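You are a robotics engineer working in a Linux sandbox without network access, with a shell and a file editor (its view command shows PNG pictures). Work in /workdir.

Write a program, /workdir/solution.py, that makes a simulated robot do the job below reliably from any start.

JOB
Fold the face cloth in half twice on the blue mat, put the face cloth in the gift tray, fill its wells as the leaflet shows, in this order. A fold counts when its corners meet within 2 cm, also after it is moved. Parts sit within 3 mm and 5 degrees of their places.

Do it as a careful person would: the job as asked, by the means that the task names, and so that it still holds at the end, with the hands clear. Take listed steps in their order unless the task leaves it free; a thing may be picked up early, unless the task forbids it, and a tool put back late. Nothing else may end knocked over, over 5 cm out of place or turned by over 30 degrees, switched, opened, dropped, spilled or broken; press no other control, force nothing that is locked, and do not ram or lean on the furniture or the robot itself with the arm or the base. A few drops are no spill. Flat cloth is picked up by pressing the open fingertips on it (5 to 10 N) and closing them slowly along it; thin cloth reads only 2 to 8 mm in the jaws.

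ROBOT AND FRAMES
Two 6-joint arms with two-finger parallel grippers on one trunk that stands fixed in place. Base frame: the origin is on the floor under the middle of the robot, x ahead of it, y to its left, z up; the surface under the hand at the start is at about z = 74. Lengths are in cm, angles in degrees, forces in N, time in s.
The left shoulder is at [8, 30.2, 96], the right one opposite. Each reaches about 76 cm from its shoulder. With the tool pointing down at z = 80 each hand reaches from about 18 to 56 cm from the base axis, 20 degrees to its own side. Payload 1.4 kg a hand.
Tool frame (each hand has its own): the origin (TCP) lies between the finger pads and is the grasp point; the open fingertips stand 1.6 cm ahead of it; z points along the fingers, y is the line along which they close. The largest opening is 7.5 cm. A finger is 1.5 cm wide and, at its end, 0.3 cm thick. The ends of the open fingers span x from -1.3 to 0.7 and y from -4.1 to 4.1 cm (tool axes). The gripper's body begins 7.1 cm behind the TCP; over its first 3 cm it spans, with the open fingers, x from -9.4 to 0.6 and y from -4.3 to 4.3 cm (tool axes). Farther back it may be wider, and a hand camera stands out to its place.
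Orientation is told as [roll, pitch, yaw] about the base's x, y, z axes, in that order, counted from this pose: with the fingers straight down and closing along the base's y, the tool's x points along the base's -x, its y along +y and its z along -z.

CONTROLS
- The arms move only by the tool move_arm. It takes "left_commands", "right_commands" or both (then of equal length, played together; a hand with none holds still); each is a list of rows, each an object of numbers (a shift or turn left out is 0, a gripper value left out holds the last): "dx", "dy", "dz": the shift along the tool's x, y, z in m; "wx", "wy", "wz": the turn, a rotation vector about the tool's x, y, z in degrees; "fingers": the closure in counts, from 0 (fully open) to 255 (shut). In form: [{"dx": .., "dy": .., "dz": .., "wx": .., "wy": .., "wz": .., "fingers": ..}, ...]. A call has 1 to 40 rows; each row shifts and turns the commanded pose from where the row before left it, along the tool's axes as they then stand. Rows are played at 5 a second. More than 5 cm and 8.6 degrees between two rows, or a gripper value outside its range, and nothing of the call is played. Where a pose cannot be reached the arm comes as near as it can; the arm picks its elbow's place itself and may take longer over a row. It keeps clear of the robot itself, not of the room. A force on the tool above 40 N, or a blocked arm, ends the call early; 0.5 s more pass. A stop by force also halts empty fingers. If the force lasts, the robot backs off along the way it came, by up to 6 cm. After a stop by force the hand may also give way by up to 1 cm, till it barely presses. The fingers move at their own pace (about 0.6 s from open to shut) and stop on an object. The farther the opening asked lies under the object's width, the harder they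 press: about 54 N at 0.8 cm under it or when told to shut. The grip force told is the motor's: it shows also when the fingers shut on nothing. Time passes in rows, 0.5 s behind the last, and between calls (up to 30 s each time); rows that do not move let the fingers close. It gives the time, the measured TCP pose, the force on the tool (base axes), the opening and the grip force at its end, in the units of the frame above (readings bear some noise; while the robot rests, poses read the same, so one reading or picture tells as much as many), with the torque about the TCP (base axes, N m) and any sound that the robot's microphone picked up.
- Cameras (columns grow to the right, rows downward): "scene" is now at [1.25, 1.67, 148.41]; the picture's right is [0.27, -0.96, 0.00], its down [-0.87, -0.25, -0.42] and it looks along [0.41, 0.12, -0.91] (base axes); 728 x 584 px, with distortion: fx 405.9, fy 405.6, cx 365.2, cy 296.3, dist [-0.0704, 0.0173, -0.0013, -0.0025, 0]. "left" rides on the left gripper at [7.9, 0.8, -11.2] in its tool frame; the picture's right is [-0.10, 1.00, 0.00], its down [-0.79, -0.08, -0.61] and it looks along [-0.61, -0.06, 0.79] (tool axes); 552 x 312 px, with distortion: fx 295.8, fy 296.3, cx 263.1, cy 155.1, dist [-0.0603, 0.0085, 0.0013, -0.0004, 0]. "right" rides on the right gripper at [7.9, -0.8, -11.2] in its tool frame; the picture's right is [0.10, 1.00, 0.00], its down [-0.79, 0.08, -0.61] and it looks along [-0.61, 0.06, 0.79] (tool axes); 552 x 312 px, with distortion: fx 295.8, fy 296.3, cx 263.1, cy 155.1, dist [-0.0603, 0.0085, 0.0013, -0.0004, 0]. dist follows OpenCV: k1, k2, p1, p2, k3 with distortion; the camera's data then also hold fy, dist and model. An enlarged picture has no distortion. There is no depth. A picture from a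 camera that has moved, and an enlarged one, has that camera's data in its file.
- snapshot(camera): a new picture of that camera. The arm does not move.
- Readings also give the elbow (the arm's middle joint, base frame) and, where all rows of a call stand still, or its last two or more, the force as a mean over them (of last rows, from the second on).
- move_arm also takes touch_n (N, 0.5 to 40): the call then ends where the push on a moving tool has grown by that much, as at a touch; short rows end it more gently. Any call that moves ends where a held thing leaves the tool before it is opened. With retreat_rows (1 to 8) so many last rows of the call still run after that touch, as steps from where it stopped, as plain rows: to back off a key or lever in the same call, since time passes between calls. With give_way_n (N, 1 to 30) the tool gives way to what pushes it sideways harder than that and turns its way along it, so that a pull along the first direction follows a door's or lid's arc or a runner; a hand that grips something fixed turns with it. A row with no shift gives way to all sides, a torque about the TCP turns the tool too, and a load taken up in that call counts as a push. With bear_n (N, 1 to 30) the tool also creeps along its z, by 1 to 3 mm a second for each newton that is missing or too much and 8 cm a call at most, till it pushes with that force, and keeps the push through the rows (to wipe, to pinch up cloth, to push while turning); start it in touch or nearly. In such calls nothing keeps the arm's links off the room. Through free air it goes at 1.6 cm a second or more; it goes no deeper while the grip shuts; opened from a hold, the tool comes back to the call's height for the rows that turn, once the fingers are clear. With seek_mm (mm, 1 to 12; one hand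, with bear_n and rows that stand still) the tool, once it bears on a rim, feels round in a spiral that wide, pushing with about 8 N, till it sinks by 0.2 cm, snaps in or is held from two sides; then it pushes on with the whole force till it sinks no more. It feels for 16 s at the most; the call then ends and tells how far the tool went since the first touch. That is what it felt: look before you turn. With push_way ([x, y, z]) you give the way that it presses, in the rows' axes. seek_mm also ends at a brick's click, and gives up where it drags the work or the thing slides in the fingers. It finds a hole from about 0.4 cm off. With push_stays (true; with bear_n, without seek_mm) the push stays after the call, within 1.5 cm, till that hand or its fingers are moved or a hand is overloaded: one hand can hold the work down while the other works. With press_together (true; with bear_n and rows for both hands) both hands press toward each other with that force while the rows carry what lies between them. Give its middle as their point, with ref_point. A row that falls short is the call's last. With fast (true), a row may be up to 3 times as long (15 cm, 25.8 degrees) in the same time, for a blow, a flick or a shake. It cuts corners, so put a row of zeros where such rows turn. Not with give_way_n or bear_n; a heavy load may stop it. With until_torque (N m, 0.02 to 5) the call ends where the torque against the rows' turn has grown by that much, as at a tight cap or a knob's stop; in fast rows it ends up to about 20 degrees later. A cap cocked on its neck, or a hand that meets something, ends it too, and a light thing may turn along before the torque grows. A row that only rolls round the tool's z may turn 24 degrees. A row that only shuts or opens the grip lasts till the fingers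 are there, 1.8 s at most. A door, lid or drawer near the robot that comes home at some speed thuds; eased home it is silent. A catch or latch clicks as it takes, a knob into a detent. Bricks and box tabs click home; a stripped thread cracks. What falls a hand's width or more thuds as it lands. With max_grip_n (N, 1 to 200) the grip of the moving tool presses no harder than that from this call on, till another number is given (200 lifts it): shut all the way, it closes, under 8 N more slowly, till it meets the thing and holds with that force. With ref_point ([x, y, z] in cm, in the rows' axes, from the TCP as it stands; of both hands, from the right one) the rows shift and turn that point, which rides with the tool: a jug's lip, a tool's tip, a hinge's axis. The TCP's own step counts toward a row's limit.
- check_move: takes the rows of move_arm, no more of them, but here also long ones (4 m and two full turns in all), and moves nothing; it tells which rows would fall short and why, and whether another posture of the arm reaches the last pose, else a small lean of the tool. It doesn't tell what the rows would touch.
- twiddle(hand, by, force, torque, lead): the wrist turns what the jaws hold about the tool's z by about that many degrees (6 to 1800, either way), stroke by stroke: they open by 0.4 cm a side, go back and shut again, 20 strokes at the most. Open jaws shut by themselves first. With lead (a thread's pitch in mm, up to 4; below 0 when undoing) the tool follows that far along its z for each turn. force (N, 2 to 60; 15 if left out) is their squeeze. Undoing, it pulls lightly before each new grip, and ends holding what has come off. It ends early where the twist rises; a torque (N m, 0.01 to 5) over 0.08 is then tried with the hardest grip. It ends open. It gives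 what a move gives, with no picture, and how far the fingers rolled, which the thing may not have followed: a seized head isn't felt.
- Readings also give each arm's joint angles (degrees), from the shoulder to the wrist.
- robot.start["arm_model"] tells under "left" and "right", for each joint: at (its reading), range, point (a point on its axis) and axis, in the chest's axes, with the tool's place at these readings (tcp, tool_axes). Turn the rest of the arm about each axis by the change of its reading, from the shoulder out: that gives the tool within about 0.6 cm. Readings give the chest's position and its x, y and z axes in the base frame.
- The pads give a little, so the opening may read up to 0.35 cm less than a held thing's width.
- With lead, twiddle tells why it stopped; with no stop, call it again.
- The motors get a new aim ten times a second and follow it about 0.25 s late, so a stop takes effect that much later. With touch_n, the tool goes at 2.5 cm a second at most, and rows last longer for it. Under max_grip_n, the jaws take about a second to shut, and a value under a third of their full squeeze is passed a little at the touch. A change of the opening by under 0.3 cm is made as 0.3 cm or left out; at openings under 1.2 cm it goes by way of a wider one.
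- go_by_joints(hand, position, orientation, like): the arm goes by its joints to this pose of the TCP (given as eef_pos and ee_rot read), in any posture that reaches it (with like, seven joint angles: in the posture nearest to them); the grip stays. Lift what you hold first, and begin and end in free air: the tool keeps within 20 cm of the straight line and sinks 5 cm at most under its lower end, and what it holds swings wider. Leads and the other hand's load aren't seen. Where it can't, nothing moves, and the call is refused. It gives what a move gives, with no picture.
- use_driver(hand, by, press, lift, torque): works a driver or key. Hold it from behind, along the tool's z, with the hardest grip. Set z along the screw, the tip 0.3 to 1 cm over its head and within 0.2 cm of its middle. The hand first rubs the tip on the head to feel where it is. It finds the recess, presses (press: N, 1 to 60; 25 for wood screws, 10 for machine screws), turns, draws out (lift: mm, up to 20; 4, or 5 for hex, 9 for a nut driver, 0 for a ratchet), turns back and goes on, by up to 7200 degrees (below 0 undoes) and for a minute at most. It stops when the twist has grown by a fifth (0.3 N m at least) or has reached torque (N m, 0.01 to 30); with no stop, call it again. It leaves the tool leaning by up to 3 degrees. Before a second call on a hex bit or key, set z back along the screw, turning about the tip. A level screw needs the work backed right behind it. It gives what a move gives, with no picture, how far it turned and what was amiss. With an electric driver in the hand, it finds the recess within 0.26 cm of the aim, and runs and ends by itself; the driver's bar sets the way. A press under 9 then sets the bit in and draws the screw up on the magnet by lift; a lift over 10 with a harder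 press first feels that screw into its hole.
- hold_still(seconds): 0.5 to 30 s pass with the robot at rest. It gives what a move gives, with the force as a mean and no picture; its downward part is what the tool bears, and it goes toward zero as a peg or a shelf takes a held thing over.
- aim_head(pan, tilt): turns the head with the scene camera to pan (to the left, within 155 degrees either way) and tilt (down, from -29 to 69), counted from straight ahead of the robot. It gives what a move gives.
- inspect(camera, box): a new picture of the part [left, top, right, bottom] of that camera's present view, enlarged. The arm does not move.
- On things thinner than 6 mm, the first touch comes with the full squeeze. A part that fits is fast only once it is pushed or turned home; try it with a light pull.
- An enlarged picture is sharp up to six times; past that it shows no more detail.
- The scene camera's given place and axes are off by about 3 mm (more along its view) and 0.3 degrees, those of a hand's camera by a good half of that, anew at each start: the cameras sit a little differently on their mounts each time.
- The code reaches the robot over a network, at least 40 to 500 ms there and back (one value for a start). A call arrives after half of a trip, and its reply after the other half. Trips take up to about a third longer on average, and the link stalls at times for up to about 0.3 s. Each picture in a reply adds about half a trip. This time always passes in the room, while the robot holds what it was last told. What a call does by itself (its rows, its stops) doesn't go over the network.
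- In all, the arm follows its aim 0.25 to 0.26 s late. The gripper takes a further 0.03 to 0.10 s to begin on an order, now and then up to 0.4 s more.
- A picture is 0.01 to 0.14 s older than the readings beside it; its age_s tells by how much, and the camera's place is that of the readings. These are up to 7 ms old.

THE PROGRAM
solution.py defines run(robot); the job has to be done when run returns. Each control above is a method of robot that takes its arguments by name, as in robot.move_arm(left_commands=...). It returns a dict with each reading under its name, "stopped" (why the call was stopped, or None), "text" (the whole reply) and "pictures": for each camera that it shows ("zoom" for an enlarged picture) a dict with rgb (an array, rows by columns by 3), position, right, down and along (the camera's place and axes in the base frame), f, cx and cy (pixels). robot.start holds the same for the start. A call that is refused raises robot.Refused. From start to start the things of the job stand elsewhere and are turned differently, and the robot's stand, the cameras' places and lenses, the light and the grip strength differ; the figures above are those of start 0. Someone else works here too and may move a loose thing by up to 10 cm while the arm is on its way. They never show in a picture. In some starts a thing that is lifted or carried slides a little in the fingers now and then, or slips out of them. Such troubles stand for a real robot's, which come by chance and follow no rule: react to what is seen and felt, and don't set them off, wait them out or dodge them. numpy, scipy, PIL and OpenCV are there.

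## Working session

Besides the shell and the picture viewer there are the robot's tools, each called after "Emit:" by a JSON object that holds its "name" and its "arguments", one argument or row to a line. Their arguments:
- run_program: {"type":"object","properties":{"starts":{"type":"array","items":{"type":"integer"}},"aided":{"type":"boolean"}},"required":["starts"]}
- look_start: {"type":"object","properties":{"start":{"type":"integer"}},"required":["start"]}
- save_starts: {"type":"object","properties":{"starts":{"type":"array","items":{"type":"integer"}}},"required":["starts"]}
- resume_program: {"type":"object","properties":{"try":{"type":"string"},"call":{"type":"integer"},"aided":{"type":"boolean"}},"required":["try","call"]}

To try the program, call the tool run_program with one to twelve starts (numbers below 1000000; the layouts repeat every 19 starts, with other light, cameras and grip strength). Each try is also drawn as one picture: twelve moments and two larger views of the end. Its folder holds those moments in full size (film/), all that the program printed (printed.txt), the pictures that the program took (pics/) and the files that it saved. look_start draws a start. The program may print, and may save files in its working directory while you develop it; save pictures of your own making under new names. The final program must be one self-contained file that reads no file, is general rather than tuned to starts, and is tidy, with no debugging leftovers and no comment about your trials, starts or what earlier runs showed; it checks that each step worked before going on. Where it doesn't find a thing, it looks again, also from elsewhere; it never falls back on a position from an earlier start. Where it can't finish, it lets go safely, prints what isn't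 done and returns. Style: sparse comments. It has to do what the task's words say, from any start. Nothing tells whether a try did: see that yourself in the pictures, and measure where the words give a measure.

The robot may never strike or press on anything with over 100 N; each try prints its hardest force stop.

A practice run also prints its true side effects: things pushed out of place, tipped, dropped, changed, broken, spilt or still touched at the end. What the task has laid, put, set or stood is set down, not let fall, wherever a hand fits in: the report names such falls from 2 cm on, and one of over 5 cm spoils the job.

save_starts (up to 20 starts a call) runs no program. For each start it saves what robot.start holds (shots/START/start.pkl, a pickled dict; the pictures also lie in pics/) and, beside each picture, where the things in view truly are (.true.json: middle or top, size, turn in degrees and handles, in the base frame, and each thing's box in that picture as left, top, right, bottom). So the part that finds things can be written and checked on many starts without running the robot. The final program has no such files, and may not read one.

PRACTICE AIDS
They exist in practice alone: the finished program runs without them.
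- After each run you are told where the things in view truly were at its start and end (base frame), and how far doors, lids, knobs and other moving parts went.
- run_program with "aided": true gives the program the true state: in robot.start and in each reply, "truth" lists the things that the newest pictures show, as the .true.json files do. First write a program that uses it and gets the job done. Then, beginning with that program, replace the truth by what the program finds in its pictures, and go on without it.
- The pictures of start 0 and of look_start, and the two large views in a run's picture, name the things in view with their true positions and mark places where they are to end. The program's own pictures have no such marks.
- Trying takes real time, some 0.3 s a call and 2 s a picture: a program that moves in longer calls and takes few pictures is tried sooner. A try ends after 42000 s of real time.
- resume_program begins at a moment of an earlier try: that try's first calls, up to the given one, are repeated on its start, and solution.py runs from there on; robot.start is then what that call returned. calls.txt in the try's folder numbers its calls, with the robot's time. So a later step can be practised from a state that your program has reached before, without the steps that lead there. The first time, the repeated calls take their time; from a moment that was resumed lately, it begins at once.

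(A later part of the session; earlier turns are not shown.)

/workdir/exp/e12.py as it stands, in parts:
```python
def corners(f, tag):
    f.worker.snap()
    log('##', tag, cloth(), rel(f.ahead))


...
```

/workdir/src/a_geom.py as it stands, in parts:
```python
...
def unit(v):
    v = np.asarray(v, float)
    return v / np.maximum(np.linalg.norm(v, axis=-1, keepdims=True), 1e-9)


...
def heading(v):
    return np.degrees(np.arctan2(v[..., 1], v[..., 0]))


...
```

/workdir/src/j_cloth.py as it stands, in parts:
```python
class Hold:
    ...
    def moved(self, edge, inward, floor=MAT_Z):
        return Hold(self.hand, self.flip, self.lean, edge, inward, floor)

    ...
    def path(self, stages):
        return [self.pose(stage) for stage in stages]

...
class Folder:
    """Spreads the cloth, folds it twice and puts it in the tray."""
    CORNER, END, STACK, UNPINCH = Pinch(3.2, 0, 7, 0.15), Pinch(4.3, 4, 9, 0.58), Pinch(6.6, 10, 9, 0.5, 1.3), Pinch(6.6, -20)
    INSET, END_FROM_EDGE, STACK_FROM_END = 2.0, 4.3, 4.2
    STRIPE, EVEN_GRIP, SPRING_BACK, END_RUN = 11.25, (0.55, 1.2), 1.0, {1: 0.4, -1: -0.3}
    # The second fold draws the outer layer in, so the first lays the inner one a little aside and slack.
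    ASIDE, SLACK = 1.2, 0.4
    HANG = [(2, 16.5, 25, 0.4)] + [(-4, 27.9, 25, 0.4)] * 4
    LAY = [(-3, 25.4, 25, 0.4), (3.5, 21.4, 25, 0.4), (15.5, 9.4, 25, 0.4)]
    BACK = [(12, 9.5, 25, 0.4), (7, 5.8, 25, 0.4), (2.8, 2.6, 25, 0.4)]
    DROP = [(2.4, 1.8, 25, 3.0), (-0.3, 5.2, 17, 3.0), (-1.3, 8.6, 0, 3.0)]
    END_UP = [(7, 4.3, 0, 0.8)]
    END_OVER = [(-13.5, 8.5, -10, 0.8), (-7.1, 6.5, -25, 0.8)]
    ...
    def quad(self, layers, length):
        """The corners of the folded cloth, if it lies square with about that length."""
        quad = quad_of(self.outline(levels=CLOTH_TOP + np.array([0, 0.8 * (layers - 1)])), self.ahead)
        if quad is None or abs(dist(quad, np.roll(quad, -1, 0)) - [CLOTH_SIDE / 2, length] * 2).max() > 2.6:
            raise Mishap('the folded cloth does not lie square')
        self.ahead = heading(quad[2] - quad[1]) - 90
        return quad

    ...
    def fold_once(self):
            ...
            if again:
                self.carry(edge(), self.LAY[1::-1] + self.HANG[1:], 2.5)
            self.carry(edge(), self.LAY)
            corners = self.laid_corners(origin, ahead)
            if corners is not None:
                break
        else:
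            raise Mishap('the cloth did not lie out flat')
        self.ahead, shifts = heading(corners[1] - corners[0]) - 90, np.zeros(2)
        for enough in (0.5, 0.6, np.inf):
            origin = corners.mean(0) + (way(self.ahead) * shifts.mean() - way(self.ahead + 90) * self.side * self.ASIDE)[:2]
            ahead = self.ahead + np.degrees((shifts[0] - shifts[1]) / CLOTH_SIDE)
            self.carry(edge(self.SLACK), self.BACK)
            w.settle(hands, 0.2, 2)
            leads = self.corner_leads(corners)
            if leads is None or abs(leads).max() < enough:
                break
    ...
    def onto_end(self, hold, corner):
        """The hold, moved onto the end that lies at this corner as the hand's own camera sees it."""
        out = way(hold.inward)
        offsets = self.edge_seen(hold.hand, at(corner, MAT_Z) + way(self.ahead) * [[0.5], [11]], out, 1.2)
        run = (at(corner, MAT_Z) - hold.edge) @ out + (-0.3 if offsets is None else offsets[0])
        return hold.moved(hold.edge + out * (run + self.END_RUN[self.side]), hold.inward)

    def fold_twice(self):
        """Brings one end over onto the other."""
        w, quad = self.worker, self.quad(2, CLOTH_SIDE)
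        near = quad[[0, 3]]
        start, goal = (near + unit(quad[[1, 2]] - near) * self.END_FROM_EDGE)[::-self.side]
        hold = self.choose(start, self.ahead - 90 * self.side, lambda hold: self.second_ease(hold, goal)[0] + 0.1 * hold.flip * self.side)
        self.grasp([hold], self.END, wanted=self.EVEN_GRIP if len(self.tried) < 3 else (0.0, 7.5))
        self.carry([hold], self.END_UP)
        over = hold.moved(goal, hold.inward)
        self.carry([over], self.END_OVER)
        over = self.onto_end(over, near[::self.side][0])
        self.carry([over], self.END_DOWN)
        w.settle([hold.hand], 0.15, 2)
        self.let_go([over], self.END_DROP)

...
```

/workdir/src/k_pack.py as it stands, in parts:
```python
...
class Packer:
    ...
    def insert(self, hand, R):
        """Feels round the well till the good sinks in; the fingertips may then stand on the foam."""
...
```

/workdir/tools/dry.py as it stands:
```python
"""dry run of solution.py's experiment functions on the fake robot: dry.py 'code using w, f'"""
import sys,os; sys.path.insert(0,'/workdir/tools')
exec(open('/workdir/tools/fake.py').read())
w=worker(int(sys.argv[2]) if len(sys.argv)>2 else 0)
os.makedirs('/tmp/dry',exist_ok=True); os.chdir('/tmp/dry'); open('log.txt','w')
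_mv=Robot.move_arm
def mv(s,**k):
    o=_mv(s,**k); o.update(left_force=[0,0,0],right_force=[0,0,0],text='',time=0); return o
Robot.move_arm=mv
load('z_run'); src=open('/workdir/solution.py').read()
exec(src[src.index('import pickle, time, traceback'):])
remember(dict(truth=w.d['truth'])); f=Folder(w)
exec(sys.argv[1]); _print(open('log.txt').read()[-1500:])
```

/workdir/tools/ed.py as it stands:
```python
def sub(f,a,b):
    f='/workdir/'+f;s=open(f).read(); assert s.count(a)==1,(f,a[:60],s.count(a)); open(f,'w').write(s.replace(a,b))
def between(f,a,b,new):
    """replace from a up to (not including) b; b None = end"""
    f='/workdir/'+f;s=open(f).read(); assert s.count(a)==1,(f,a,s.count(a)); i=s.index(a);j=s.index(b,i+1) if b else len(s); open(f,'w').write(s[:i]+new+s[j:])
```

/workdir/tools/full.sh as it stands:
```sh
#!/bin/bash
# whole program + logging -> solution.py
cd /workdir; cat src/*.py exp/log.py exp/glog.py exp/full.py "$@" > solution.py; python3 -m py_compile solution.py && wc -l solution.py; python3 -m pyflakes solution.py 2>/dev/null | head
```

```bash
cd /workdir && cat tools/t78.py tools/t91.py tools/t90.py; cat src/g_clothsee.py
```

```text
"""second fold: flap and landing"""
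import sys,glob,subprocess,re,numpy as np
np.set_printoptions(precision=1,suppress=True,linewidth=200)
g=lambda l:np.array(re.findall(r'\((\S+) (\S+) (\S+)\)',l),float)
for r in sorted(sum((glob.glob('data/r%s_*'%n) for n in sys.argv[1:]),[])):
    L=subprocess.run(['python3','tools/t67.py',r],capture_output=True,text=True).stdout.strip().split('\n')
    side=L[0].split()[3];S=[l for l in L if 'sighted' in l];L=[l for l in L[1:] if re.match(r' ?\d+r',l)]
    o=[float(re.search(r' o(\S+)',l)[1]) for l in L]
    p=[n for n,l in enumerate(L) if l.startswith('10r') and o[n]<1.5 and o[n-1]>4][-1]
    k=[n for n in range(p,len(L)) if o[n]>4][0]
    a,b,c,d,e=g(L[p-1]),g(L[p]),g(L[k-1]),g(L[k]),g(L[-1])
    raw=open(r+'/log.txt').read();raw=raw[raw.index('== fold_once'):raw.index('== fold_twice')]
    s=re.findall(r'sighted \w+ (\S+) .* lean (\S+)',raw);on=re.search(r'onto_end (\S+)',raw)
    print(r[-7:],side.rjust(2),L[0][4],'lean',s[-1][1].rjust(3),'n',len(s),'sight',s[-1][0].rjust(5),'depth %.1f'%(a[0,1]+2.43-a[4,1]),'flap %.1f'%(27.7-(b[1,1]-b[0,1]-0.35)),'drag %4.1f'%(b[1,1]-a[1,1]),'o%.2f'%o[p+1],
      'onto',on[1].rjust(5) if on else '','hand %.1f z%.1f'%(c[0,1]-c[2,1],c[0,2]),'held %4.1f %4.1f'%tuple(c[3:,1]-c[0,1]),'open %4.1f %4.1f'%tuple(d[3:,1]-c[0,1]),'land %.1f %.1f'%tuple(e[3:,1]-c[0,1]),'err %4.1f'%((e[3,1]+e[4,1]-e[1,1]-e[2,1])/2),'sum %.1f'%(e[3,1]-e[4,1]+e[2,1]-e[1,1]),L[-1][-5:])
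"""first fold: how the laid corners move, call by call"""
import sys;sys.path.insert(0,'/workdir/tools')
from t89 import *
for r in sorted(sum((glob.glob('/workdir/data/r%s_*'%n) for n in sys.argv[1:]),[])):
    d=get(r);L=open(r+'/log.txt').read();L=L[:L.index('== fold_once')];L=L[L.rindex('< laid_corners'):]
    print(r[-7:],d['leans'],'back',(d['back']-d['lay'])[:2,0],'end',(d['end']-d['lay'])[:2,0],'lead held',(d['back'][2:]-d['back'][:2])[:,0]-2.8,'z',d['two'][0][2][2:],'a',(d['end'][2:]-d['end'][:2])[:,0],'b',(d['end'][2:]-d['end'][:2])[:,1],*re.findall(r'< corner_leads (.*)',L))
"""what the outlines tell of the corners' offsets"""
import sys,glob,re
sys.path.insert(0,'/workdir/tools')
from t76 import *
P=lambda l:np.array([[float(x) for x in p.split()] for p in re.findall(r'\[([-\d. ]+)\]',l)])
rows=[]
for r in sorted(sum((glob.glob('/workdir/data/r%s_*'%n) for n in sys.argv[1:]),[])):
    try: o,m,t=load(r)
    except Exception: continue
    L=open(r+'/log.txt').read().split('\n')
    st={}
    with open(r+'/state.pkl','rb') as f:
        while True:
            try: st.update(pickle.load(f))
            except EOFError: break
    _,ahead,side=list(st.values())[0];a=np.radians(ahead);M=np.array([[np.cos(a),np.sin(a)],[side*np.sin(a),-side*np.cos(a)]])
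    i=[k for k,l in enumerate(L) if '== fold_twice' in l][0];k=0 if side>0 else -1
    laid=P([l for l in L if '< laid_corners' in l][-1])[k];q1=P([l for l in L[:i] if '< quad' in l][0])[k];q2=P([l for l in L[i:] if '< quad' in l][0])[k]
    rows.append([*(M@(q1-laid)),o[0],o[1],*(M@(q2-laid)),m[:,0].min(),m[:,1].max()])
    print(r[-7:],np.array(rows[-1]).round(1))
X=np.array(rows);d=X[:,[1,5]]-X[:,[3,7]];print('bias',np.median(d,0),'sd',d.std(0),'mad',1.48*np.median(abs(d-np.median(d,0)),0),'true sd',X[:,[3,7]].std(0))


CLOTH_SIDE = 27.6
CLOTH_TOP = MAT_Z + 0.6


def cloth_and_mat(view, mat):
    """For each pixel, how likely it shows cloth, and the mat; in deep shade the two differ by hue alone."""
    shares = colour_shares(view, mat)
    rgb = cv2.GaussianBlur(view.rgb, (0, 0), 1.2) + 4.0
    warmth = np.log(rgb[..., 0] / rgb[..., 1] * mat[1] / mat[0])
    shade = rgb[..., 1] < 0.75 * exposed_like(view, mat)[1]
    cloth = shares['cream'] + shares['purple'] + shares['white'] + 0.5 * shares['wood']
    return np.maximum(cloth, shade & (warmth > 0.16)), np.maximum(shares['mat'], shade & (warmth < 0.07))


def warm_share(view, area):
    """For each pixel, from 0 to 1, whether its hue is that of the cloth or of the mat; that area shows both."""
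    red, green, blue = np.moveaxis(cv2.GaussianBlur(view.rgb, (0, 0), 1.0) + 2.0, -1, 0)
    warmth = np.log(red * red / (green * blue))
    cold, warm = np.percentile(warmth[area] if area.any() else warmth, (12, 80))
    return np.clip(2 * (warmth - cold) / np.clip(warm - cold, 0.4, 0.8) - 0.5, 0, 1)


def cloth_mask(view, mat, area, on_wood):
    """The largest patch of cloth within that area of the picture."""
    cloth = sum(map(colour_shares(view, mat).get, ('cream', 'purple', 'white'))) if on_wood else cloth_and_mat(view, mat)[0]
    mask = ndi.binary_opening((cloth > 0.4) & (area > 0)).astype(np.uint8)
    slit = cv2.getStructuringElement(cv2.MORPH_ELLIPSE, (1 + 2 * int(0.7 * view.f[0] / (view.pos[2] - MAT_Z)),) * 2)
    patches, count = ndi.label(cv2.morphologyEx(mask, cv2.MORPH_CLOSE, slit))
    if not count:
        return np.zeros_like(area)
    best = 1 + ndi.sum(cloth, patches, np.arange(1, count + 1)).argmax()
    return ndi.binary_fill_holes(patches == best).astype(np.uint8)


def outline_of(view, mask, levels=(CLOTH_TOP,), gap=0.2):
    """The outline, anticlockwise and evenly spaced, of a slab that fills the mask on each of these levels."""
    rows, cols = np.nonzero(mask[::4, ::4])
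    if len(rows) < 20:
        return np.zeros((0, 2))
    seen = view.on_level(4 * np.c_[cols, rows], levels[0])[:, :2]
    cell, low = 0.08, seen.min(0) - 2
    x, y = np.meshgrid(*(np.arange(a, min(b, a + 60), cell) for a, b in zip(low, seen.max(0) + 2)))
    plan = np.min([sample(mask * 255, view.project(at(np.dstack([x, y]), z))) for z in levels], 0)
    contours = cv2.findContours((plan > 127).astype(np.uint8), cv2.RETR_EXTERNAL, cv2.CHAIN_APPROX_NONE)[0]
    if not contours or max(map(len, contours)) < 60:
        return np.zeros((0, 2))
    points = ndi.gaussian_filter1d(low + cell * max(contours, key=len)[:, 0], 1, axis=0, mode='wrap')
    if cv2.contourArea(points.astype(np.float32), True) < 0:
        points = points[::-1]
    run = np.r_[0, np.cumsum(np.linalg.norm(np.diff(points, axis=0), axis=1))]
    return np.stack([np.interp(np.arange(0, run[-1], gap), run, c) for c in points.T], -1)


def edge_offsets(view, cloth, mat, ends, out, z, span=3.0):
    """How far out from the line between these ends the cloth meets the mat, at each end; None where too little shows."""
    runs, steps = np.linspace(0.03, 0.97, 48), np.arange(-span, span, 0.05)
    px = view.project(at(ends[0] + runs[:, None, None] * (ends[1] - ends[0]) + steps[:, None] * out[:2], z))
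    inside, outside = (ndi.uniform_filter1d(sample(share.astype(np.float32), px), 12, axis=1) for share in (cloth, mat))
    score = np.minimum(inside[:, :-16], outside[:, 16:]) + 0.2 * (inside[:, :-16] - inside[:, 16:] - abs(inside[:, 8:-8] - 0.5))
    seen = score.max(1) > 0.65
    runs, offsets = runs[seen], steps[8:-8][score.argmax(1)][seen]
    if len(runs) < 12 or np.ptp(runs) < 0.4:
        return None
    return least_squares(lambda x: x[0] + (x[1] - x[0]) * runs - offsets, [np.median(offsets)] * 2, loss='cauchy', f_scale=0.15).x


def fit_line(points):
    """A point on the best line, its direction (as the points run), and the points' scatter."""
    mean = points.mean(0)
    _, s, vt = np.linalg.svd(points - mean, full_matrices=False)
    return mean, vt[0] * np.sign(vt[0] @ (points[-1] - points[0])), s[1] / np.sqrt(len(points))


def crossing(one, other):
    return one[0] + one[1] * np.linalg.lstsq(np.c_[one[1], -other[1]], other[0] - one[0], rcond=None)[0][0]


class Corner:
    """A corner of an outline: its place, the headings of its two sides, and how far it is from a crisp right angle."""

    def __init__(self, outline, i, reach=17):
        ring = np.roll(outline, -i, 0)
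        ahead, behind = fit_line(ring[2:reach]), fit_line(ring[-2:-reach:-1])
        self.p, self.run = crossing(ahead, behind), 0.2 * i
        self.ahead, self.behind = heading(ahead[1]), heading(behind[1])
        self.angle = (self.behind - self.ahead) % 360
        self.blunt = np.linalg.norm(ring[np.arange(-4, 5)] - self.p, axis=1).min()
        self.flaw = abs(self.angle - 88) / 30 + self.blunt / 0.3 + (ahead[2] + behind[2]) / 0.15


def corners_of(outline):
    if len(outline) < 60:
        return []
    before, after = outline - np.roll(outline, 8, 0), np.roll(outline, -8, 0) - outline
    bend = np.degrees(np.arctan2(before[:, 0] * after[:, 1] - before[:, 1] * after[:, 0], (before * after).sum(1)))
    peaks = np.nonzero((bend > 45) & (bend == ndi.maximum_filter1d(bend, 13, mode='wrap')))[0]
    return sorted((Corner(outline, i) for i in peaks), key=lambda c: c.flaw)


def corner_pairs(outline):
    """The right and the left corner of each edge that faces away from the robot, the crispest first."""
    corners = [corner for corner in corners_of(outline) if corner.flaw < 2.2]
    pairs = [(a, b) for a, b in product(corners, corners)
             if a.flaw + b.flaw < 3.3 and 23 < (b.run - a.run) % (0.2 * len(outline)) < 33 and a.p[1] < b.p[1]]
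    return sorted(pairs, key=lambda pair: pair[0].flaw + pair[1].flaw)[:3]


def quad_of(outline, ahead):
    """The near right, far right, far left and near left corners of a nearly square-cornered outline, or None."""
    if len(outline) < 100:
        return None
    ahead += wrap(cv2.minAreaRect(outline.astype(np.float32))[2] - ahead, 90)
    sides = []
    for out in ahead + np.array([-90, 0, 90, 180]):
        depth, across = outline @ way(out)[:2], outline @ way(out + 90)[:2]
        middle = abs(across - (across.max() + across.min()) / 2) < 0.38 * np.ptp(across)
        side = middle & (depth > (depth.max() + depth.min()) / 2)
        if side.sum() < 10:
            return None
        sides.append(fit_line(outline[side]))
    if max(side[2] for side in sides) > 0.8:
        return None
    return np.array([crossing(sides[k - 1], sides[k]) for k in range(4)])
```

```bash
cd /workdir && cat tools/t71.py; for n in 248 255 256; do python3 tools/t71.py data/r037_$n; done; python3 tools/t78.py 036 035 | cut -c1-200; python3 tools/t91.py 036 | cut -c1-220
```

```text
"""corners in the fold's own axes after each call of the second fold"""
import sys,re,pickle,numpy as np
for r in sys.argv[1:]:
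    L=open('/workdir/'+r+'/log.txt').read().split('\n')
    st={}
    with open('/workdir/'+r+'/state.pkl','rb') as f:
        while True:
            try: st.update(pickle.load(f))
            except EOFError: break
    _,ahead,side=list(st.values())[0]
    i=[k for k,l in enumerate(L) if '== fold_twice' in l][0];j=[k for k,l in enumerate(L) if '== to_tray' in l][0]
    a=np.radians(ahead);M=np.array([[np.cos(a),np.sin(a)],[side*np.sin(a),-side*np.cos(a)]])
    C=lambda l:np.array(eval(re.search(r'\[\[.*\]\]',l)[0]))
    c0=C([l for l in L if '== fold_once' in l][0]);u=c0[:,:2]@M.T;order=np.lexsort((c0[:,2],u[:,1]<u[:,1].mean()));order=order[[0,1,3,2]];o=C(L[i])[order[0],:2]
    print('#',r,'side',side,order)
    for l in L[i:j+1]:
        m=re.search(r' (\d+r) .*?([lr])\[([-\d. ]+)\] e(\[.*?\]) Fz(\S+) o(\S+)',l)
        if 'shortfall' in l and '<' in l or 'sighted' in l: print('     ',l[10:60])
        if '[[' in l and m and 'quad' not in l:
            c=C(l)[order];p=np.array(m[3].split(),float)
            print(m[1].rjust(3),m[2],'(%.1f %.1f %.1f)'%(*(M@(p[:2]-o)),p[2]-74),'o'+m[6],*('%d(%.1f %.1f %.1f)'%(k,*(M@(q[:2]-(o if k==1 else c[0,:2]))),q[2]-74) for k,q in zip((1,2,3,0),c)),re.search(r't(\d+\.\d)',l)[0])
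# data/r037_248 side 1 [1 2 3 0]
 1r r (-0.0 46.4 23.9) o7.48 1(0.0 0.0 0.3) 2(-0.2 1.0 0.7) 3(-0.0 2.5 1.3) 0(0.1 1.4 2.7) t77.1
18r r (2.4 -1.9 6.6) o7.48 1(0.0 0.0 0.3) 2(-0.2 1.0 0.7) 3(-0.0 2.5 1.3) 0(0.1 1.4 2.7) t77.1
          sighted right 0.55 [27.5  4.7 74. ] -1 lean 0
 1r r (1.9 -2.1 4.0) o7.48 1(0.0 0.0 0.3) 2(-0.2 1.0 0.7) 3(-0.0 2.5 1.3) 0(0.1 1.4 2.7) t77.1
 1r r (1.9 -2.0 3.6) o7.48 1(0.0 0.0 0.3) 2(-0.2 1.0 0.7) 3(-0.0 2.5 1.3) 0(0.1 1.4 2.7) t77.1
 7r r (2.0 -1.8 2.7) o7.48 1(0.0 0.0 0.3) 2(-0.2 1.0 0.7) 3(-0.0 2.6 1.3) 0(0.2 1.4 2.9) t77.1
 7r r (2.0 -1.8 2.2) o7.48 1(0.1 0.1 0.3) 2(-0.2 0.9 0.8) 3(-0.0 2.5 1.3) 0(0.3 1.4 2.9) t77.1
10r r (5.5 -1.7 2.2) o1.50 1(5.5 0.0 0.5) 2(-0.2 1.0 1.6) 3(-1.7 2.0 2.9) 0(-1.5 1.1 4.4) t78.7
 1r r (5.6 -1.8 3.0) o1.43 1(5.6 -0.0 1.1) 2(-0.2 1.0 2.1) 3(-1.7 2.0 3.5) 0(-1.5 1.1 5.0) t79.3
12r r (11.1 -1.9 15.4) o1.41 1(11.2 -0.3 13.3) 2(-0.3 1.0 14.3) 3(-1.9 2.0 15.2) 0(-2.1 1.2 16.8) t91.5
 1r r (11.2 -2.4 16.7) o1.41 1(11.5 -0.6 14.8) 2(-0.4 1.0 15.8) 3(-2.0 2.0 16.6) 0(-2.3 1.2 18.2) t93.0
15r r (7.5 19.0 16.8) o1.41 1(7.5 20.5 14.9) 2(-0.3 1.1 15.9) 3(-1.9 2.2 16.7) 0(-2.2 1.3 18.3) t93.1
10r r (2.3 19.4 6.7) o1.41 1(2.6 21.0 4.7) 2(-0.3 1.0 5.7) 3(-1.9 2.2 6.6) 0(-2.2 1.3 8.1) t82.9
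 7r r (1.6 19.3 5.0) o1.34 1(0.7 20.9 3.4) 2(0.6 1.0 4.8) 3(-0.3 1.9 6.4) 0(1.0 1.1 7.6) t81.6
 1r r (0.8 19.6 5.0) o1.34 1(-0.1 21.1 3.4) 2(0.6 1.0 4.7) 3(-0.2 1.9 6.3) 0(1.2 1.1 7.6) t81.6
 1r r (0.6 19.7 4.4) o1.34 1(-0.4 21.2 2.9) 2(0.7 1.0 4.2) 3(-0.1 1.9 5.8) 0(1.2 1.1 7.0) t81.0
 7r r (-1.6 20.0 5.0) o5.46 1(-6.8 21.2 1.1) 2(3.0 1.2 5.4) 3(3.5 2.2 6.5) 0(3.7 1.0 6.7) t80.7
 5r r (-1.6 19.9 11.1) o5.46 1(-6.9 21.2 0.8) 2(0.1 1.0 1.2) 3(0.5 2.1 1.9) 0(0.7 0.8 2.9) t77.6
 1r r (-1.4 19.9 11.2) o3.96 1(-6.9 21.2 0.8) 2(0.1 1.0 1.2) 3(0.5 2.1 1.9) 0(0.7 0.8 2.9) t77.6
 1r r (-1.4 19.9 12.0) o3.96 1(-6.9 21.2 0.8) 2(0.1 1.0 1.2) 3(0.5 2.1 1.9) 0(0.7 0.8 2.9) t77.6
18r r (-0.1 46.4 24.0) o3.96 1(-6.9 21.2 0.8) 2(0.1 1.0 1.2) 3(0.5 2.1 1.9) 0(0.7 0.8 2.9) t77.6
# data/r037_255 side 1 [1 2 3 0]
 1r r (-2.1 36.6 23.9) o7.45 1(0.0 0.0 0.3) 2(-0.3 0.9 0.8) 3(0.0 2.0 1.4) 0(0.2 0.6 3.0) t77.1
24r r (2.6 -2.3 6.6) o7.45 1(0.0 0.0 0.3) 2(-0.3 0.9 0.8) 3(0.0 2.0 1.4) 0(0.2 0.6 3.0) t77.1
          sighted right 0.24 [26.8 -4.9 74. ] 3 lean 0
 1r r (2.5 -2.3 4.1) o7.45 1(0.0 0.0 0.3) 2(-0.3 0.9 0.8) 3(0.0 2.0 1.4) 0(0.2 0.6 3.0) t77.1
 1r r (2.3 -2.3 3.5) o7.45 1(0.0 0.0 0.3) 2(-0.3 0.9 0.8) 3(0.0 2.0 1.4) 0(0.2 0.6 3.0) t77.1
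 1r r (2.3 -2.2 3.5) o7.45 1(0.0 0.0 0.3) 2(-0.3 0.9 0.8) 3(0.0 2.0 1.4) 0(0.2 0.6 3.0) t77.1
 1r r (2.4 -2.2 3.6) o7.45 1(0.0 0.0 0.3) 2(-0.3 0.9 0.8) 3(0.0 2.0 1.4) 0(0.2 0.6 3.0) t77.1
 7r r (2.4 -2.3 2.9) o7.45 1(0.0 0.0 0.3) 2(-0.3 0.8 0.8) 3(0.0 2.0 1.4) 0(0.2 0.6 3.0) t77.0
 7r r (2.4 -2.2 2.2) o7.45 1(0.0 0.0 0.3) 2(-0.2 0.9 0.8) 3(0.1 2.0 1.5) 0(0.3 0.7 3.0) t77.0
10r r (5.8 -2.1 2.2) o1.48 1(5.3 -0.2 0.4) 2(-0.2 1.0 1.7) 3(-1.5 1.7 3.3) 0(-0.9 0.5 4.9) t78.9
 1r r (5.9 -2.1 3.2) o1.36 1(5.5 -0.2 1.3) 2(-0.2 1.0 2.7) 3(-1.4 1.6 4.1) 0(-1.0 0.5 5.7) t79.9
11r r (11.2 -2.5 15.7) o1.33 1(10.8 -0.7 13.6) 2(-0.5 1.0 15.0) 3(-2.0 1.5 16.2) 0(-1.7 0.5 17.9) t92.3
 1r r (11.2 -2.6 16.6) o1.33 1(11.0 -0.7 14.6) 2(-0.5 1.1 16.0) 3(-2.1 1.5 17.1) 0(-1.8 0.5 18.8) t93.2
14r r (10.7 17.8 16.7) o1.33 1(10.3 19.4 14.7) 2(-0.6 1.1 16.1) 3(-2.2 1.5 17.3) 0(-1.9 0.5 18.9) t93.4
10r r (5.3 17.6 6.5) o1.33 1(5.2 19.3 4.5) 2(-0.6 1.1 5.9) 3(-2.2 1.5 7.1) 0(-1.9 0.5 8.7) t83.2
 7r r (4.9 17.7 5.0) o1.21 1(3.2 19.2 3.4) 2(0.8 0.9 5.1) 3(0.3 1.2 7.0) 0(2.0 0.6 8.0) t82.0
 1r r (4.1 17.8 5.0) o1.21 1(2.4 19.4 3.4) 2(0.9 0.9 5.1) 3(0.4 1.2 7.0) 0(2.2 0.7 8.0) t82.0
 1r r (3.8 17.9 4.4) o1.21 1(2.1 19.4 2.9) 2(0.9 0.9 4.6) 3(0.4 1.3 6.4) 0(2.2 0.7 7.4) t81.4
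 7r r (1.6 17.9 5.1) o5.46 1(-4.1 19.3 0.8) 2(3.3 1.1 5.7) 3(3.7 1.9 6.6) 0(4.0 0.7 6.9) t80.9
 5r r (1.7 18.0 11.0) o5.46 1(-4.2 19.4 0.8) 2(0.1 0.6 1.3) 3(0.7 1.7 1.8) 0(1.1 0.2 2.9) t77.8
 1r r (1.7 18.0 11.0) o3.98 1(-4.2 19.4 0.8) 2(0.1 0.6 1.3) 3(0.7 1.7 1.8) 0(1.1 0.2 2.9) t77.8
 1r r (1.6 17.9 12.0) o3.98 1(-4.2 19.4 0.8) 2(0.1 0.6 1.3) 3(0.7 1.7 1.8) 0(1.1 0.2 2.9) t77.8
18r r (-2.4 36.4 24.1) o3.98 1(-4.2 19.4 0.8) 2(0.1 0.6 1.3) 3(0.7 1.7 1.8) 0(1.1 0.2 2.9) t77.8
# data/r037_256 side 1 [1 2 3 0]
 1r l (-41.4 -51.2 25.4) o7.49 1(0.0 0.0 0.3) 2(-0.4 0.7 0.8) 3(-0.0 1.7 1.5) 0(-0.0 0.1 3.0) t77.0
36r l (1.9 -3.0 6.1) o7.49 1(0.0 0.0 0.3) 2(-0.4 0.7 0.8) 3(-0.0 1.7 1.5) 0(-0.0 0.1 3.0) t77.0
          sighted left 0.36 [35.3 13.8 74. ] 4 lean 15
 1r l (1.6 -2.7 3.6) o7.49 1(0.0 0.0 0.3) 2(-0.4 0.7 0.8) 3(-0.0 1.7 1.5) 0(-0.0 0.1 3.0) t77.0
 1r l (1.8 -3.8 3.4) o7.49 1(0.0 0.0 0.3) 2(-0.4 0.7 0.8) 3(-0.0 1.7 1.5) 0(-0.0 0.1 3.0) t77.0
 1r l (1.9 -3.6 3.6) o7.49 1(0.0 0.0 0.3) 2(-0.4 0.7 0.8) 3(-0.0 1.7 1.5) 0(-0.0 0.1 3.0) t77.0
 1r l (1.8 -3.5 3.6) o7.49 1(0.0 0.0 0.3) 2(-0.4 0.7 0.8) 3(-0.0 1.7 1.5) 0(-0.0 0.1 3.0) t77.0
 7r l (1.8 -3.5 2.7) o7.49 1(0.0 0.0 0.3) 2(-0.4 0.7 0.8) 3(-0.0 1.7 1.6) 0(0.1 0.1 3.0) t77.0
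 7r l (1.9 -3.4 2.2) o7.49 1(0.1 0.0 0.3) 2(-0.5 0.8 0.9) 3(-0.1 1.7 1.6) 0(0.1 0.1 3.1) t77.1
10r l (5.6 -3.2 2.2) o1.54 1(5.3 0.1 0.3) 2(0.1 0.7 1.6) 3(-0.6 1.4 3.0) 0(-0.1 0.4 3.5) t78.7
 1r l (5.5 -3.3 3.2) o1.49 1(5.2 0.0 1.1) 2(0.2 0.7 2.3) 3(-0.7 1.3 3.8) 0(-0.1 0.3 4.3) t79.5
11r l (10.3 -3.5 15.6) o1.44 1(10.1 -0.1 13.2) 2(-0.0 0.7 14.4) 3(-1.1 1.2 16.0) 0(-0.6 0.4 16.4) t91.8
 1r l (10.5 -3.4 16.5) o1.44 1(10.4 -0.0 14.2) 2(-0.1 0.6 15.3) 3(-1.2 1.2 16.9) 0(-0.7 0.4 17.3) t92.7
15r l (-3.3 14.9 16.8) o1.42 1(-4.3 17.5 14.1) 2(-0.5 0.6 15.1) 3(-1.5 0.7 17.0) 0(-0.8 0.0 17.3) t92.8
10r l (-8.0 12.7 6.4) o1.42 1(-8.8 15.3 3.7) 2(-0.5 0.6 4.7) 3(-1.6 0.7 6.5) 0(-0.9 -0.1 6.9) t82.4
 7r l (-8.8 12.5 5.0) o1.37 1(-11.1 14.4 3.0) 2(0.1 0.7 4.0) 3(-0.2 1.6 5.5) 0(1.5 1.2 6.3) t81.4
 1r l (-9.3 12.4 4.8) o1.37 1(-11.6 14.4 2.9) 2(0.1 0.6 3.9) 3(-0.1 1.5 5.3) 0(1.6 1.1 6.2) t81.2
 1r l (-9.4 12.3 4.3) o1.37 1(-11.7 14.3 2.5) 2(0.1 0.7 3.5) 3(-0.1 1.6 4.9) 0(1.6 1.2 5.7) t80.8
 7r l (-11.4 11.4 4.9) o5.38 1(-17.1 10.8 0.8) 2(0.3 1.2 1.3) 3(2.0 2.9 5.3) 0(3.6 2.3 6.2) t80.5
 5r l (-11.5 11.5 10.7) o5.38 1(-17.2 10.7 0.8) 2(0.0 1.2 1.3) 3(-0.0 1.7 2.1) 0(1.1 0.6 2.8) t77.4
 1r l (-11.5 11.5 10.8) o3.96 1(-17.2 10.7 0.8) 2(0.0 1.2 1.3) 3(-0.0 1.7 2.1) 0(1.1 0.6 2.8) t77.4
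 1r l (-11.4 11.6 12.0) o3.96 1(-17.2 10.7 0.8) 2(0.0 1.2 1.3) 3(-0.0 1.7 2.1) 0(1.1 0.6 2.8) t77.4
36r l (-41.5 -51.5 25.4) o3.96 1(-17.2 10.7 0.8) 2(0.0 1.2 1.3) 3(-0.0 1.7 2.1) 0(1.1 0.6 2.8) t77.4
035_209  1 l lean   0 n 1 sight  0.77 depth 3.8 flap 4.2 drag  0.0 o0.63 onto  0.07 hand -3.0 z4.6 held  0.8 -3.1 open  2.1  0.9 land 2.8 1.8 err -0.0 sum 2.3 t77.0
035_210  1 l lean   0 n 1 sight  0.28 depth 4.7 flap 5.1 drag -0.1 o0.71 onto  0.23 hand -2.3 z4.6 held  1.1 -3.1 open  2.3  0.7 land 3.3 2.3 err  0.9 sum 1.8 t77.2
035_211  1 l lean   0 n 1 sight  0.52 depth 4.0 flap 4.4 drag -0.2 o0.74 onto  0.12 hand -2.9 z4.6 held  1.1 -2.3 open  2.1  1.0 land 2.7 2.1 err -0.0 sum 1.6 t77.0
035_213  1 l lean  15 n 1 sight  0.85 depth 3.9 flap 4.1 drag  0.0 o0.66 onto -0.01 hand -2.6 z4.6 held  1.2 -3.4 open  2.1  0.8 land 2.5 1.7 err -0.2 sum 1.3 t77.0
035_215  1 l lean   0 n 1 sight  0.49 depth 4.6 flap 4.9 drag  0.0 o0.65 onto  0.16 hand -2.3 z4.6 held  0.5 -3.4 open  2.1  0.7 land 2.6 1.3 err  0.0 sum 2.0 t77.1
035_217  1 l lean   0 n 1 sight  0.80 depth 3.8 flap 4.4 drag -0.0 o0.64 onto -0.09 hand -2.9 z4.8 held  1.1 -2.9 open  2.9  1.3 land 3.6 2.4 err  0.6 sum 2.1 t77.0
035_219  1 l lean   0 n 1 sight  0.66 depth 3.0 flap 3.4 drag -0.3 o0.71 onto  0.01 hand -3.8 z4.5 held  1.9 -2.3 open  3.3  2.4 land 3.7 2.6 err -0.2 sum 2.0 t77.2
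035_220  1 l lean  30 n 3 sight  0.09 depth 1.4 flap 3.8 drag  0.0 o0.78 onto  0.28 hand -4.1 z4.4 held  1.1  0.8 open  3.7  0.7 land 4.1 0.5 err -1.5 sum 4.4 t78.2
035_222  1 l lean   0 n 1 sight  0.67 depth 3.5 flap 3.6 drag -0.1 o0.68 onto -0.14 hand -3.7 z4.6 held  1.7 -0.5 open  2.6  1.7 land 3.4 2.3 err -0.7 sum 1.4 t77.0
035_223  1 l lean   0 n 1 sight  0.49 depth 4.0 flap 4.6 drag -0.1 o0.70 onto  0.11 hand -2.6 z4.6 held  0.9 -2.7 open  1.7  0.7 land 2.4 1.7 err -0.1 sum 1.9 t77.1
035_225  1 l lean   0 n 1 sight  0.42 depth 3.5 flap 3.8 drag  0.0 o0.76 onto -0.08 hand -3.4 z4.7 held  1.8 -2.5 open  2.9  1.3 land 3.7 2.3 err -0.2 sum 2.0 t77.4
035_227  1 l lean   0 n 2 sight -0.50 depth 3.7 flap 4.2 drag  0.0 o0.67 onto -0.10 hand -3.6 z4.5 held -2.0 -3.3 open  3.4  2.2 land 4.6 2.9 err  0.4 sum 2.3 t77.4
036_228  1 l lean   0 n 1 sight  0.75 depth 3.8 flap 4.2 drag -0.2 o0.67 onto  0.24 hand -2.9 z4.5 held  1.1 -2.8 open  2.1  1.5 land 2.5 2.3 err -0.0 sum 1.1 t77.0
036_230  1 l lean   0 n 1 sight  0.14 depth 4.9 flap 5.9 drag -0.1 o0.63 onto  0.55 hand -1.7 z4.6 held  0.3 -2.5 open  0.9  1.2 land 0.8 1.4 err -0.1 sum 0.5 t77.3
036_231  1 l lean  15 n 1 sight  0.47 depth 4.1 flap 4.8 drag -0.1 o0.70 onto  0.44 hand -2.4 z4.5 held  0.7 -1.0 open  2.1  1.1 land 3.0 1.8 err  0.6 sum 2.1 t77.0
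036_232  1 l lean   0 n 3 sight  0.82 depth 3.9 flap 4.6 drag  0.0 o0.79 onto  0.19 hand -3.1 z4.5 held -1.6 -2.2 open  3.3  2.3 land 4.5 3.2 err  0.9 sum 1.7 t77.3
036_233  1 l lean   0 n 1 sight  0.37 depth 4.4 flap 4.8 drag -0.2 o0.66 onto  0.22 hand -2.2 z4.6 held  0.3 -2.2 open  1.5  1.0 land 1.6 1.8 err -0.5 sum -0.2 t77.5
036_235  1 l lean   0 n 1 sight  0.71 depth 3.4 flap 3.8 drag -0.1 o0.59 onto -0.10 hand -3.2 z4.6 held  2.2 -2.5 open  3.0  1.9 land 3.5 2.4 err -0.2 sum 1.3 t77.0
036_237  1 l lean   0 n 1 sight  0.96 depth 3.3 flap 3.9 drag -0.1 o0.70 onto  0.41 hand -2.9 z4.5 held  2.2 -2.2 open  3.1  1.3 land 4.5 3.3 err  1.3 sum 2.0 t77.0
036_239  1 l lean   0 n 3 sight  0.63 depth 4.0 flap 5.4 drag  0.0 o0.76 onto  0.10 hand -3.0 z4.6 held -1.5 -1.9 open  3.5  2.1 land 4.6 2.6 err  0.9 sum 2.6 t77.3
036_240  1 l lean   0 n 1 sight  1.39 depth 3.5 flap 4.2 drag -0.2 o0.61 onto  0.01 hand -3.4 z4.5 held  2.9 -0.4 open  3.6  1.2 land 3.9 2.9 err  0.9 sum 2.7 t77.4
036_243  1 l lean   0 n 1 sight  0.77 depth 3.7 flap 3.9 drag  0.0 o0.75 onto  0.31 hand -3.0 z4.6 held  1.2 -2.8 open  2.8  1.9 land 3.4 2.5 err  0.2 sum 1.6 t77.0
036_244  1 l lean   0 n 2 sight  0.69 depth 4.5 flap 5.6 drag  0.0 o0.78 onto  0.02 hand -2.4 z4.6 held -2.6 -3.6 open  1.9  0.8 land 2.9 1.4 err -0.2 sum 1.5 t77.7
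036_245 -1 l lean   0 n 1 sight -0.23 depth 4.0 flap 4.8 drag -0.3 o0.68 onto  0.33 hand -2.9 z4.6 held  2.1 -3.0 open  2.7  1.5 land 3.0 2.1 err  0.1 sum 1.8 t77.9
036_228 [30, 10] back [-0.5  0.1] end [-1.2  0.1] lead held [-0.1  0.2] z [ 1.3  2.1] a [ 1.0 -0.7] b [-1.0 -1.7] [ 1.  -0.5] [0.1 1. ] [ 0.4 -0. ]
036_230 [30, 10] back [-2.7  0.4] end [-3.4  0.5] lead held [-0.2 -0.1] z [ 1.1  2.0] a [ 0.5 -0.8] b [-1.1 -2.2] [ 3.9 -0.2] [2.  0.1] [-0.3  0.3]
036_231 [20, 20] back [-0.3  0.0] end [-0.8 -0.0] lead held [-0.2  0.1] z [ 1.5  2.5] a [ 0.3 -0.3] b [-1.1 -1.4] [ 1.1 -0.3] [ 0.5 -0.1]
036_232 [20, 10] back [ 0.0 -0.1] end [-0.7  0.0] lead held [-0.2  0.2] z [ 1.3  2.1] a [ 0.4 -0.6] b [-0.3 -1.1] [0.5 0.5] [-0.   0.9] [ 0.1 -0.2]
036_233 [20, 10] back [-0.6  0.2] end [-0.6  0.2] lead held [-2.6  0.5] z [ 1.1  2.1] a [-1.9 -0.9] b [ 0.0 -2.3] [ 4.3 -0.8] [ 3.4 -0.3] [-0.8 -0.3]
036_235 [10, 20] back [ 0.0  0.0] end [ 0.0  0.0] lead held [ 0.1  0.0] z [ 1.6  1.8] a [-0.3 -0.4] b [-0.2 -1.1] [0.  1.2] [0.2 0.3]
036_237 [30, 10] back [-0.5  0.0] end [-0.5  0.1] lead held [-0.2  1.1] z [ 1.6  2.5] a [-0.0 -0.4] b [-0.7 -1.1] [1.4 0.1] [-0.  0.]
036_239 [20, 20] back [-0.1  0.0] end [-0.9  0.0] lead held [ 0.1  1.2] z [ 1.1  2.2] a [ 0.6 -0.1] b [-0.8 -0.7] [0.8 0.7] [0.3 0.3]
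036_240 [30, 10] back [-1.3  0.2] end [-2.5  0.3] lead held [ 1.1  1.2] z [ 0.9  1.7] a [ 1.2 -0.1] b [-1.7 -1.7] [1.1 0.3] [-0.3  0.3]
036_243 [10, 10] back [-0.1  0.0] end [-0.3 -0.3] lead held [-0.0 -0.0] z [ 1.5  1.5] a [ 0.1 -0.2] b [-0.6 -1.4] [0.2 1.2] [0.4 0.2]
036_244 [20, 10] back [-0.1 -0.1] end [-0.1 -0.1] lead held [-1.5  1.0] z [ 1.5  2.5] a [-1.1 -0.1] b [ 0.0 -0.8] [1.3 0.2] [0.7 0.1] [0.4 0.1]
036_245 [30, 10] back [ 0.3 -0.4] end [-0.4 -0.5] lead held [-0.5  1.8] z [ 1.0  1.8] a [ 0.1  0.8] b [ 1.4  0.8] [0.7 1.1] [0.2 0.3]
```

```bash
cd /workdir && cp -r src old/src_037 && python3 - <<'E'
import sys; sys.path.insert(0,'tools')
from ed import *
f='src/j_cloth.py'
sub(f,"END_RUN = 11.25, (0.55, 1.2), 1.0, {1: 0.4, -1: -0.3}","END_RUN = 11.25, (0.55, 1.2), 1.0, {1: 0.1, -1: -0.3}")
sub(f,"INSET, END_FROM_EDGE, STACK_FROM_END = 2.0, 4.3, 4.2","INSET, END_FROM_EDGE, STACK_FROM_END = 2.0, (4.3, 4.1), 4.2")
sub(f,"""        near = quad[[0, 3]]
        start, goal = (near + unit(quad[[1, 2]] - near) * self.END_FROM_EDGE)[::-self.side]
""","""        near, far = quad[[0, 3]][::-self.side], quad[[1, 2]][::-self.side]
        start, goal = near + unit(far - near) * np.c_[list(self.END_FROM_EDGE)]
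""")
sub(f,"over = self.onto_end(over, near[::self.side][0])","over = self.onto_end(over, near[1])")
sub(f,"heading(corners[1] - corners[0]) - 90, np.zeros(2)","heading(corners[1] - corners[0]) - 90, np.array([-0.1, 0.7])[::self.side]")
sub(f,"""        return hold.moved(hold.edge + out * (run + self.END_RUN[self.side]), hold.inward)""",
"""        bunched = 1.5 * max(0, hold.hand.opening - 0.72)
        return hold.moved(hold.edge + out * (run + self.END_RUN[self.side] + bunched), hold.inward)""")
E
tools/full.sh && python3 tools/dry.py "$(cat tools/dry1.txt)" 0 2>&1 | tail -5; cat tools/dry1.txt
```

```text
2469 solution.py
   0/  13    1r  r[ 33.4 -12.8  85. ] e[0 0 0] Fz0 o4.00 
   0/  13    1r  r[ 33.4 -12.8  86. ] e[0 0 0] Fz0 o4.00 
   0/  13    18r  r[ 25.7 -43.8  98. ] e[0 0 0] Fz0 o4.00 
   0/  13 == to_tray [[46.9,34.5,74.4],[40.1,27.3,74.3],[44.8,13.0,74.3],[54.4,34.1,74.4]] o0.34 t79.8 1 1-0(-6.8 -7.2) 3-0(7.5 -0.4) max 9.9

Folder.END.least=Folder.STACK.least=0;Folder.EVEN_GRIP=(0,7)
Worker.tray_moved=lambda s,h=():False
Folder.unmoved=lambda s:True
w.snap=lambda h=None:asview(w.d['scene'],View)
L=[]
def lc(s,o,a):
    L[:]=[o+way(a+90*k)[:2]*14 for k in (-1,1)];return np.array(L)
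Folder.laid_corners=lc
it=iter([np.array([1.,2.]),np.array([0.,0.]),np.array([1.,1.])])
Folder.corner_leads=lambda s,c:next(it)
f.fold_once();_print('fold1',w.robot.calls,w.robot.rows,f.side,f.ahead,L)
o=way(f.ahead)[:2]
Folder.quad=lambda s,n,l:np.array([L[0],L[0]+15*o,L[1]+15*o,L[1]])
it2=iter([np.array([.5,.5]),np.array([.6,.5])]*19)
_es=Folder.edge_seen
def es(s,*a):
    _es(s,*a);return next(it2)
Folder.edge_seen=es
f.fold_twice();_print('fold2',w.robot.calls,w.robot.rows)
m=np.mean(L,0);a,b=(L[0],m) if f.side>0 else (m,L[1])
Folder.quad=lambda s,n,l:np.array([a,a+15*o,b+15*o,b])
Folder.check_in_tray=lambda s:None
f.to_tray();_print('tray',w.robot.calls,w.robot.rows)
```

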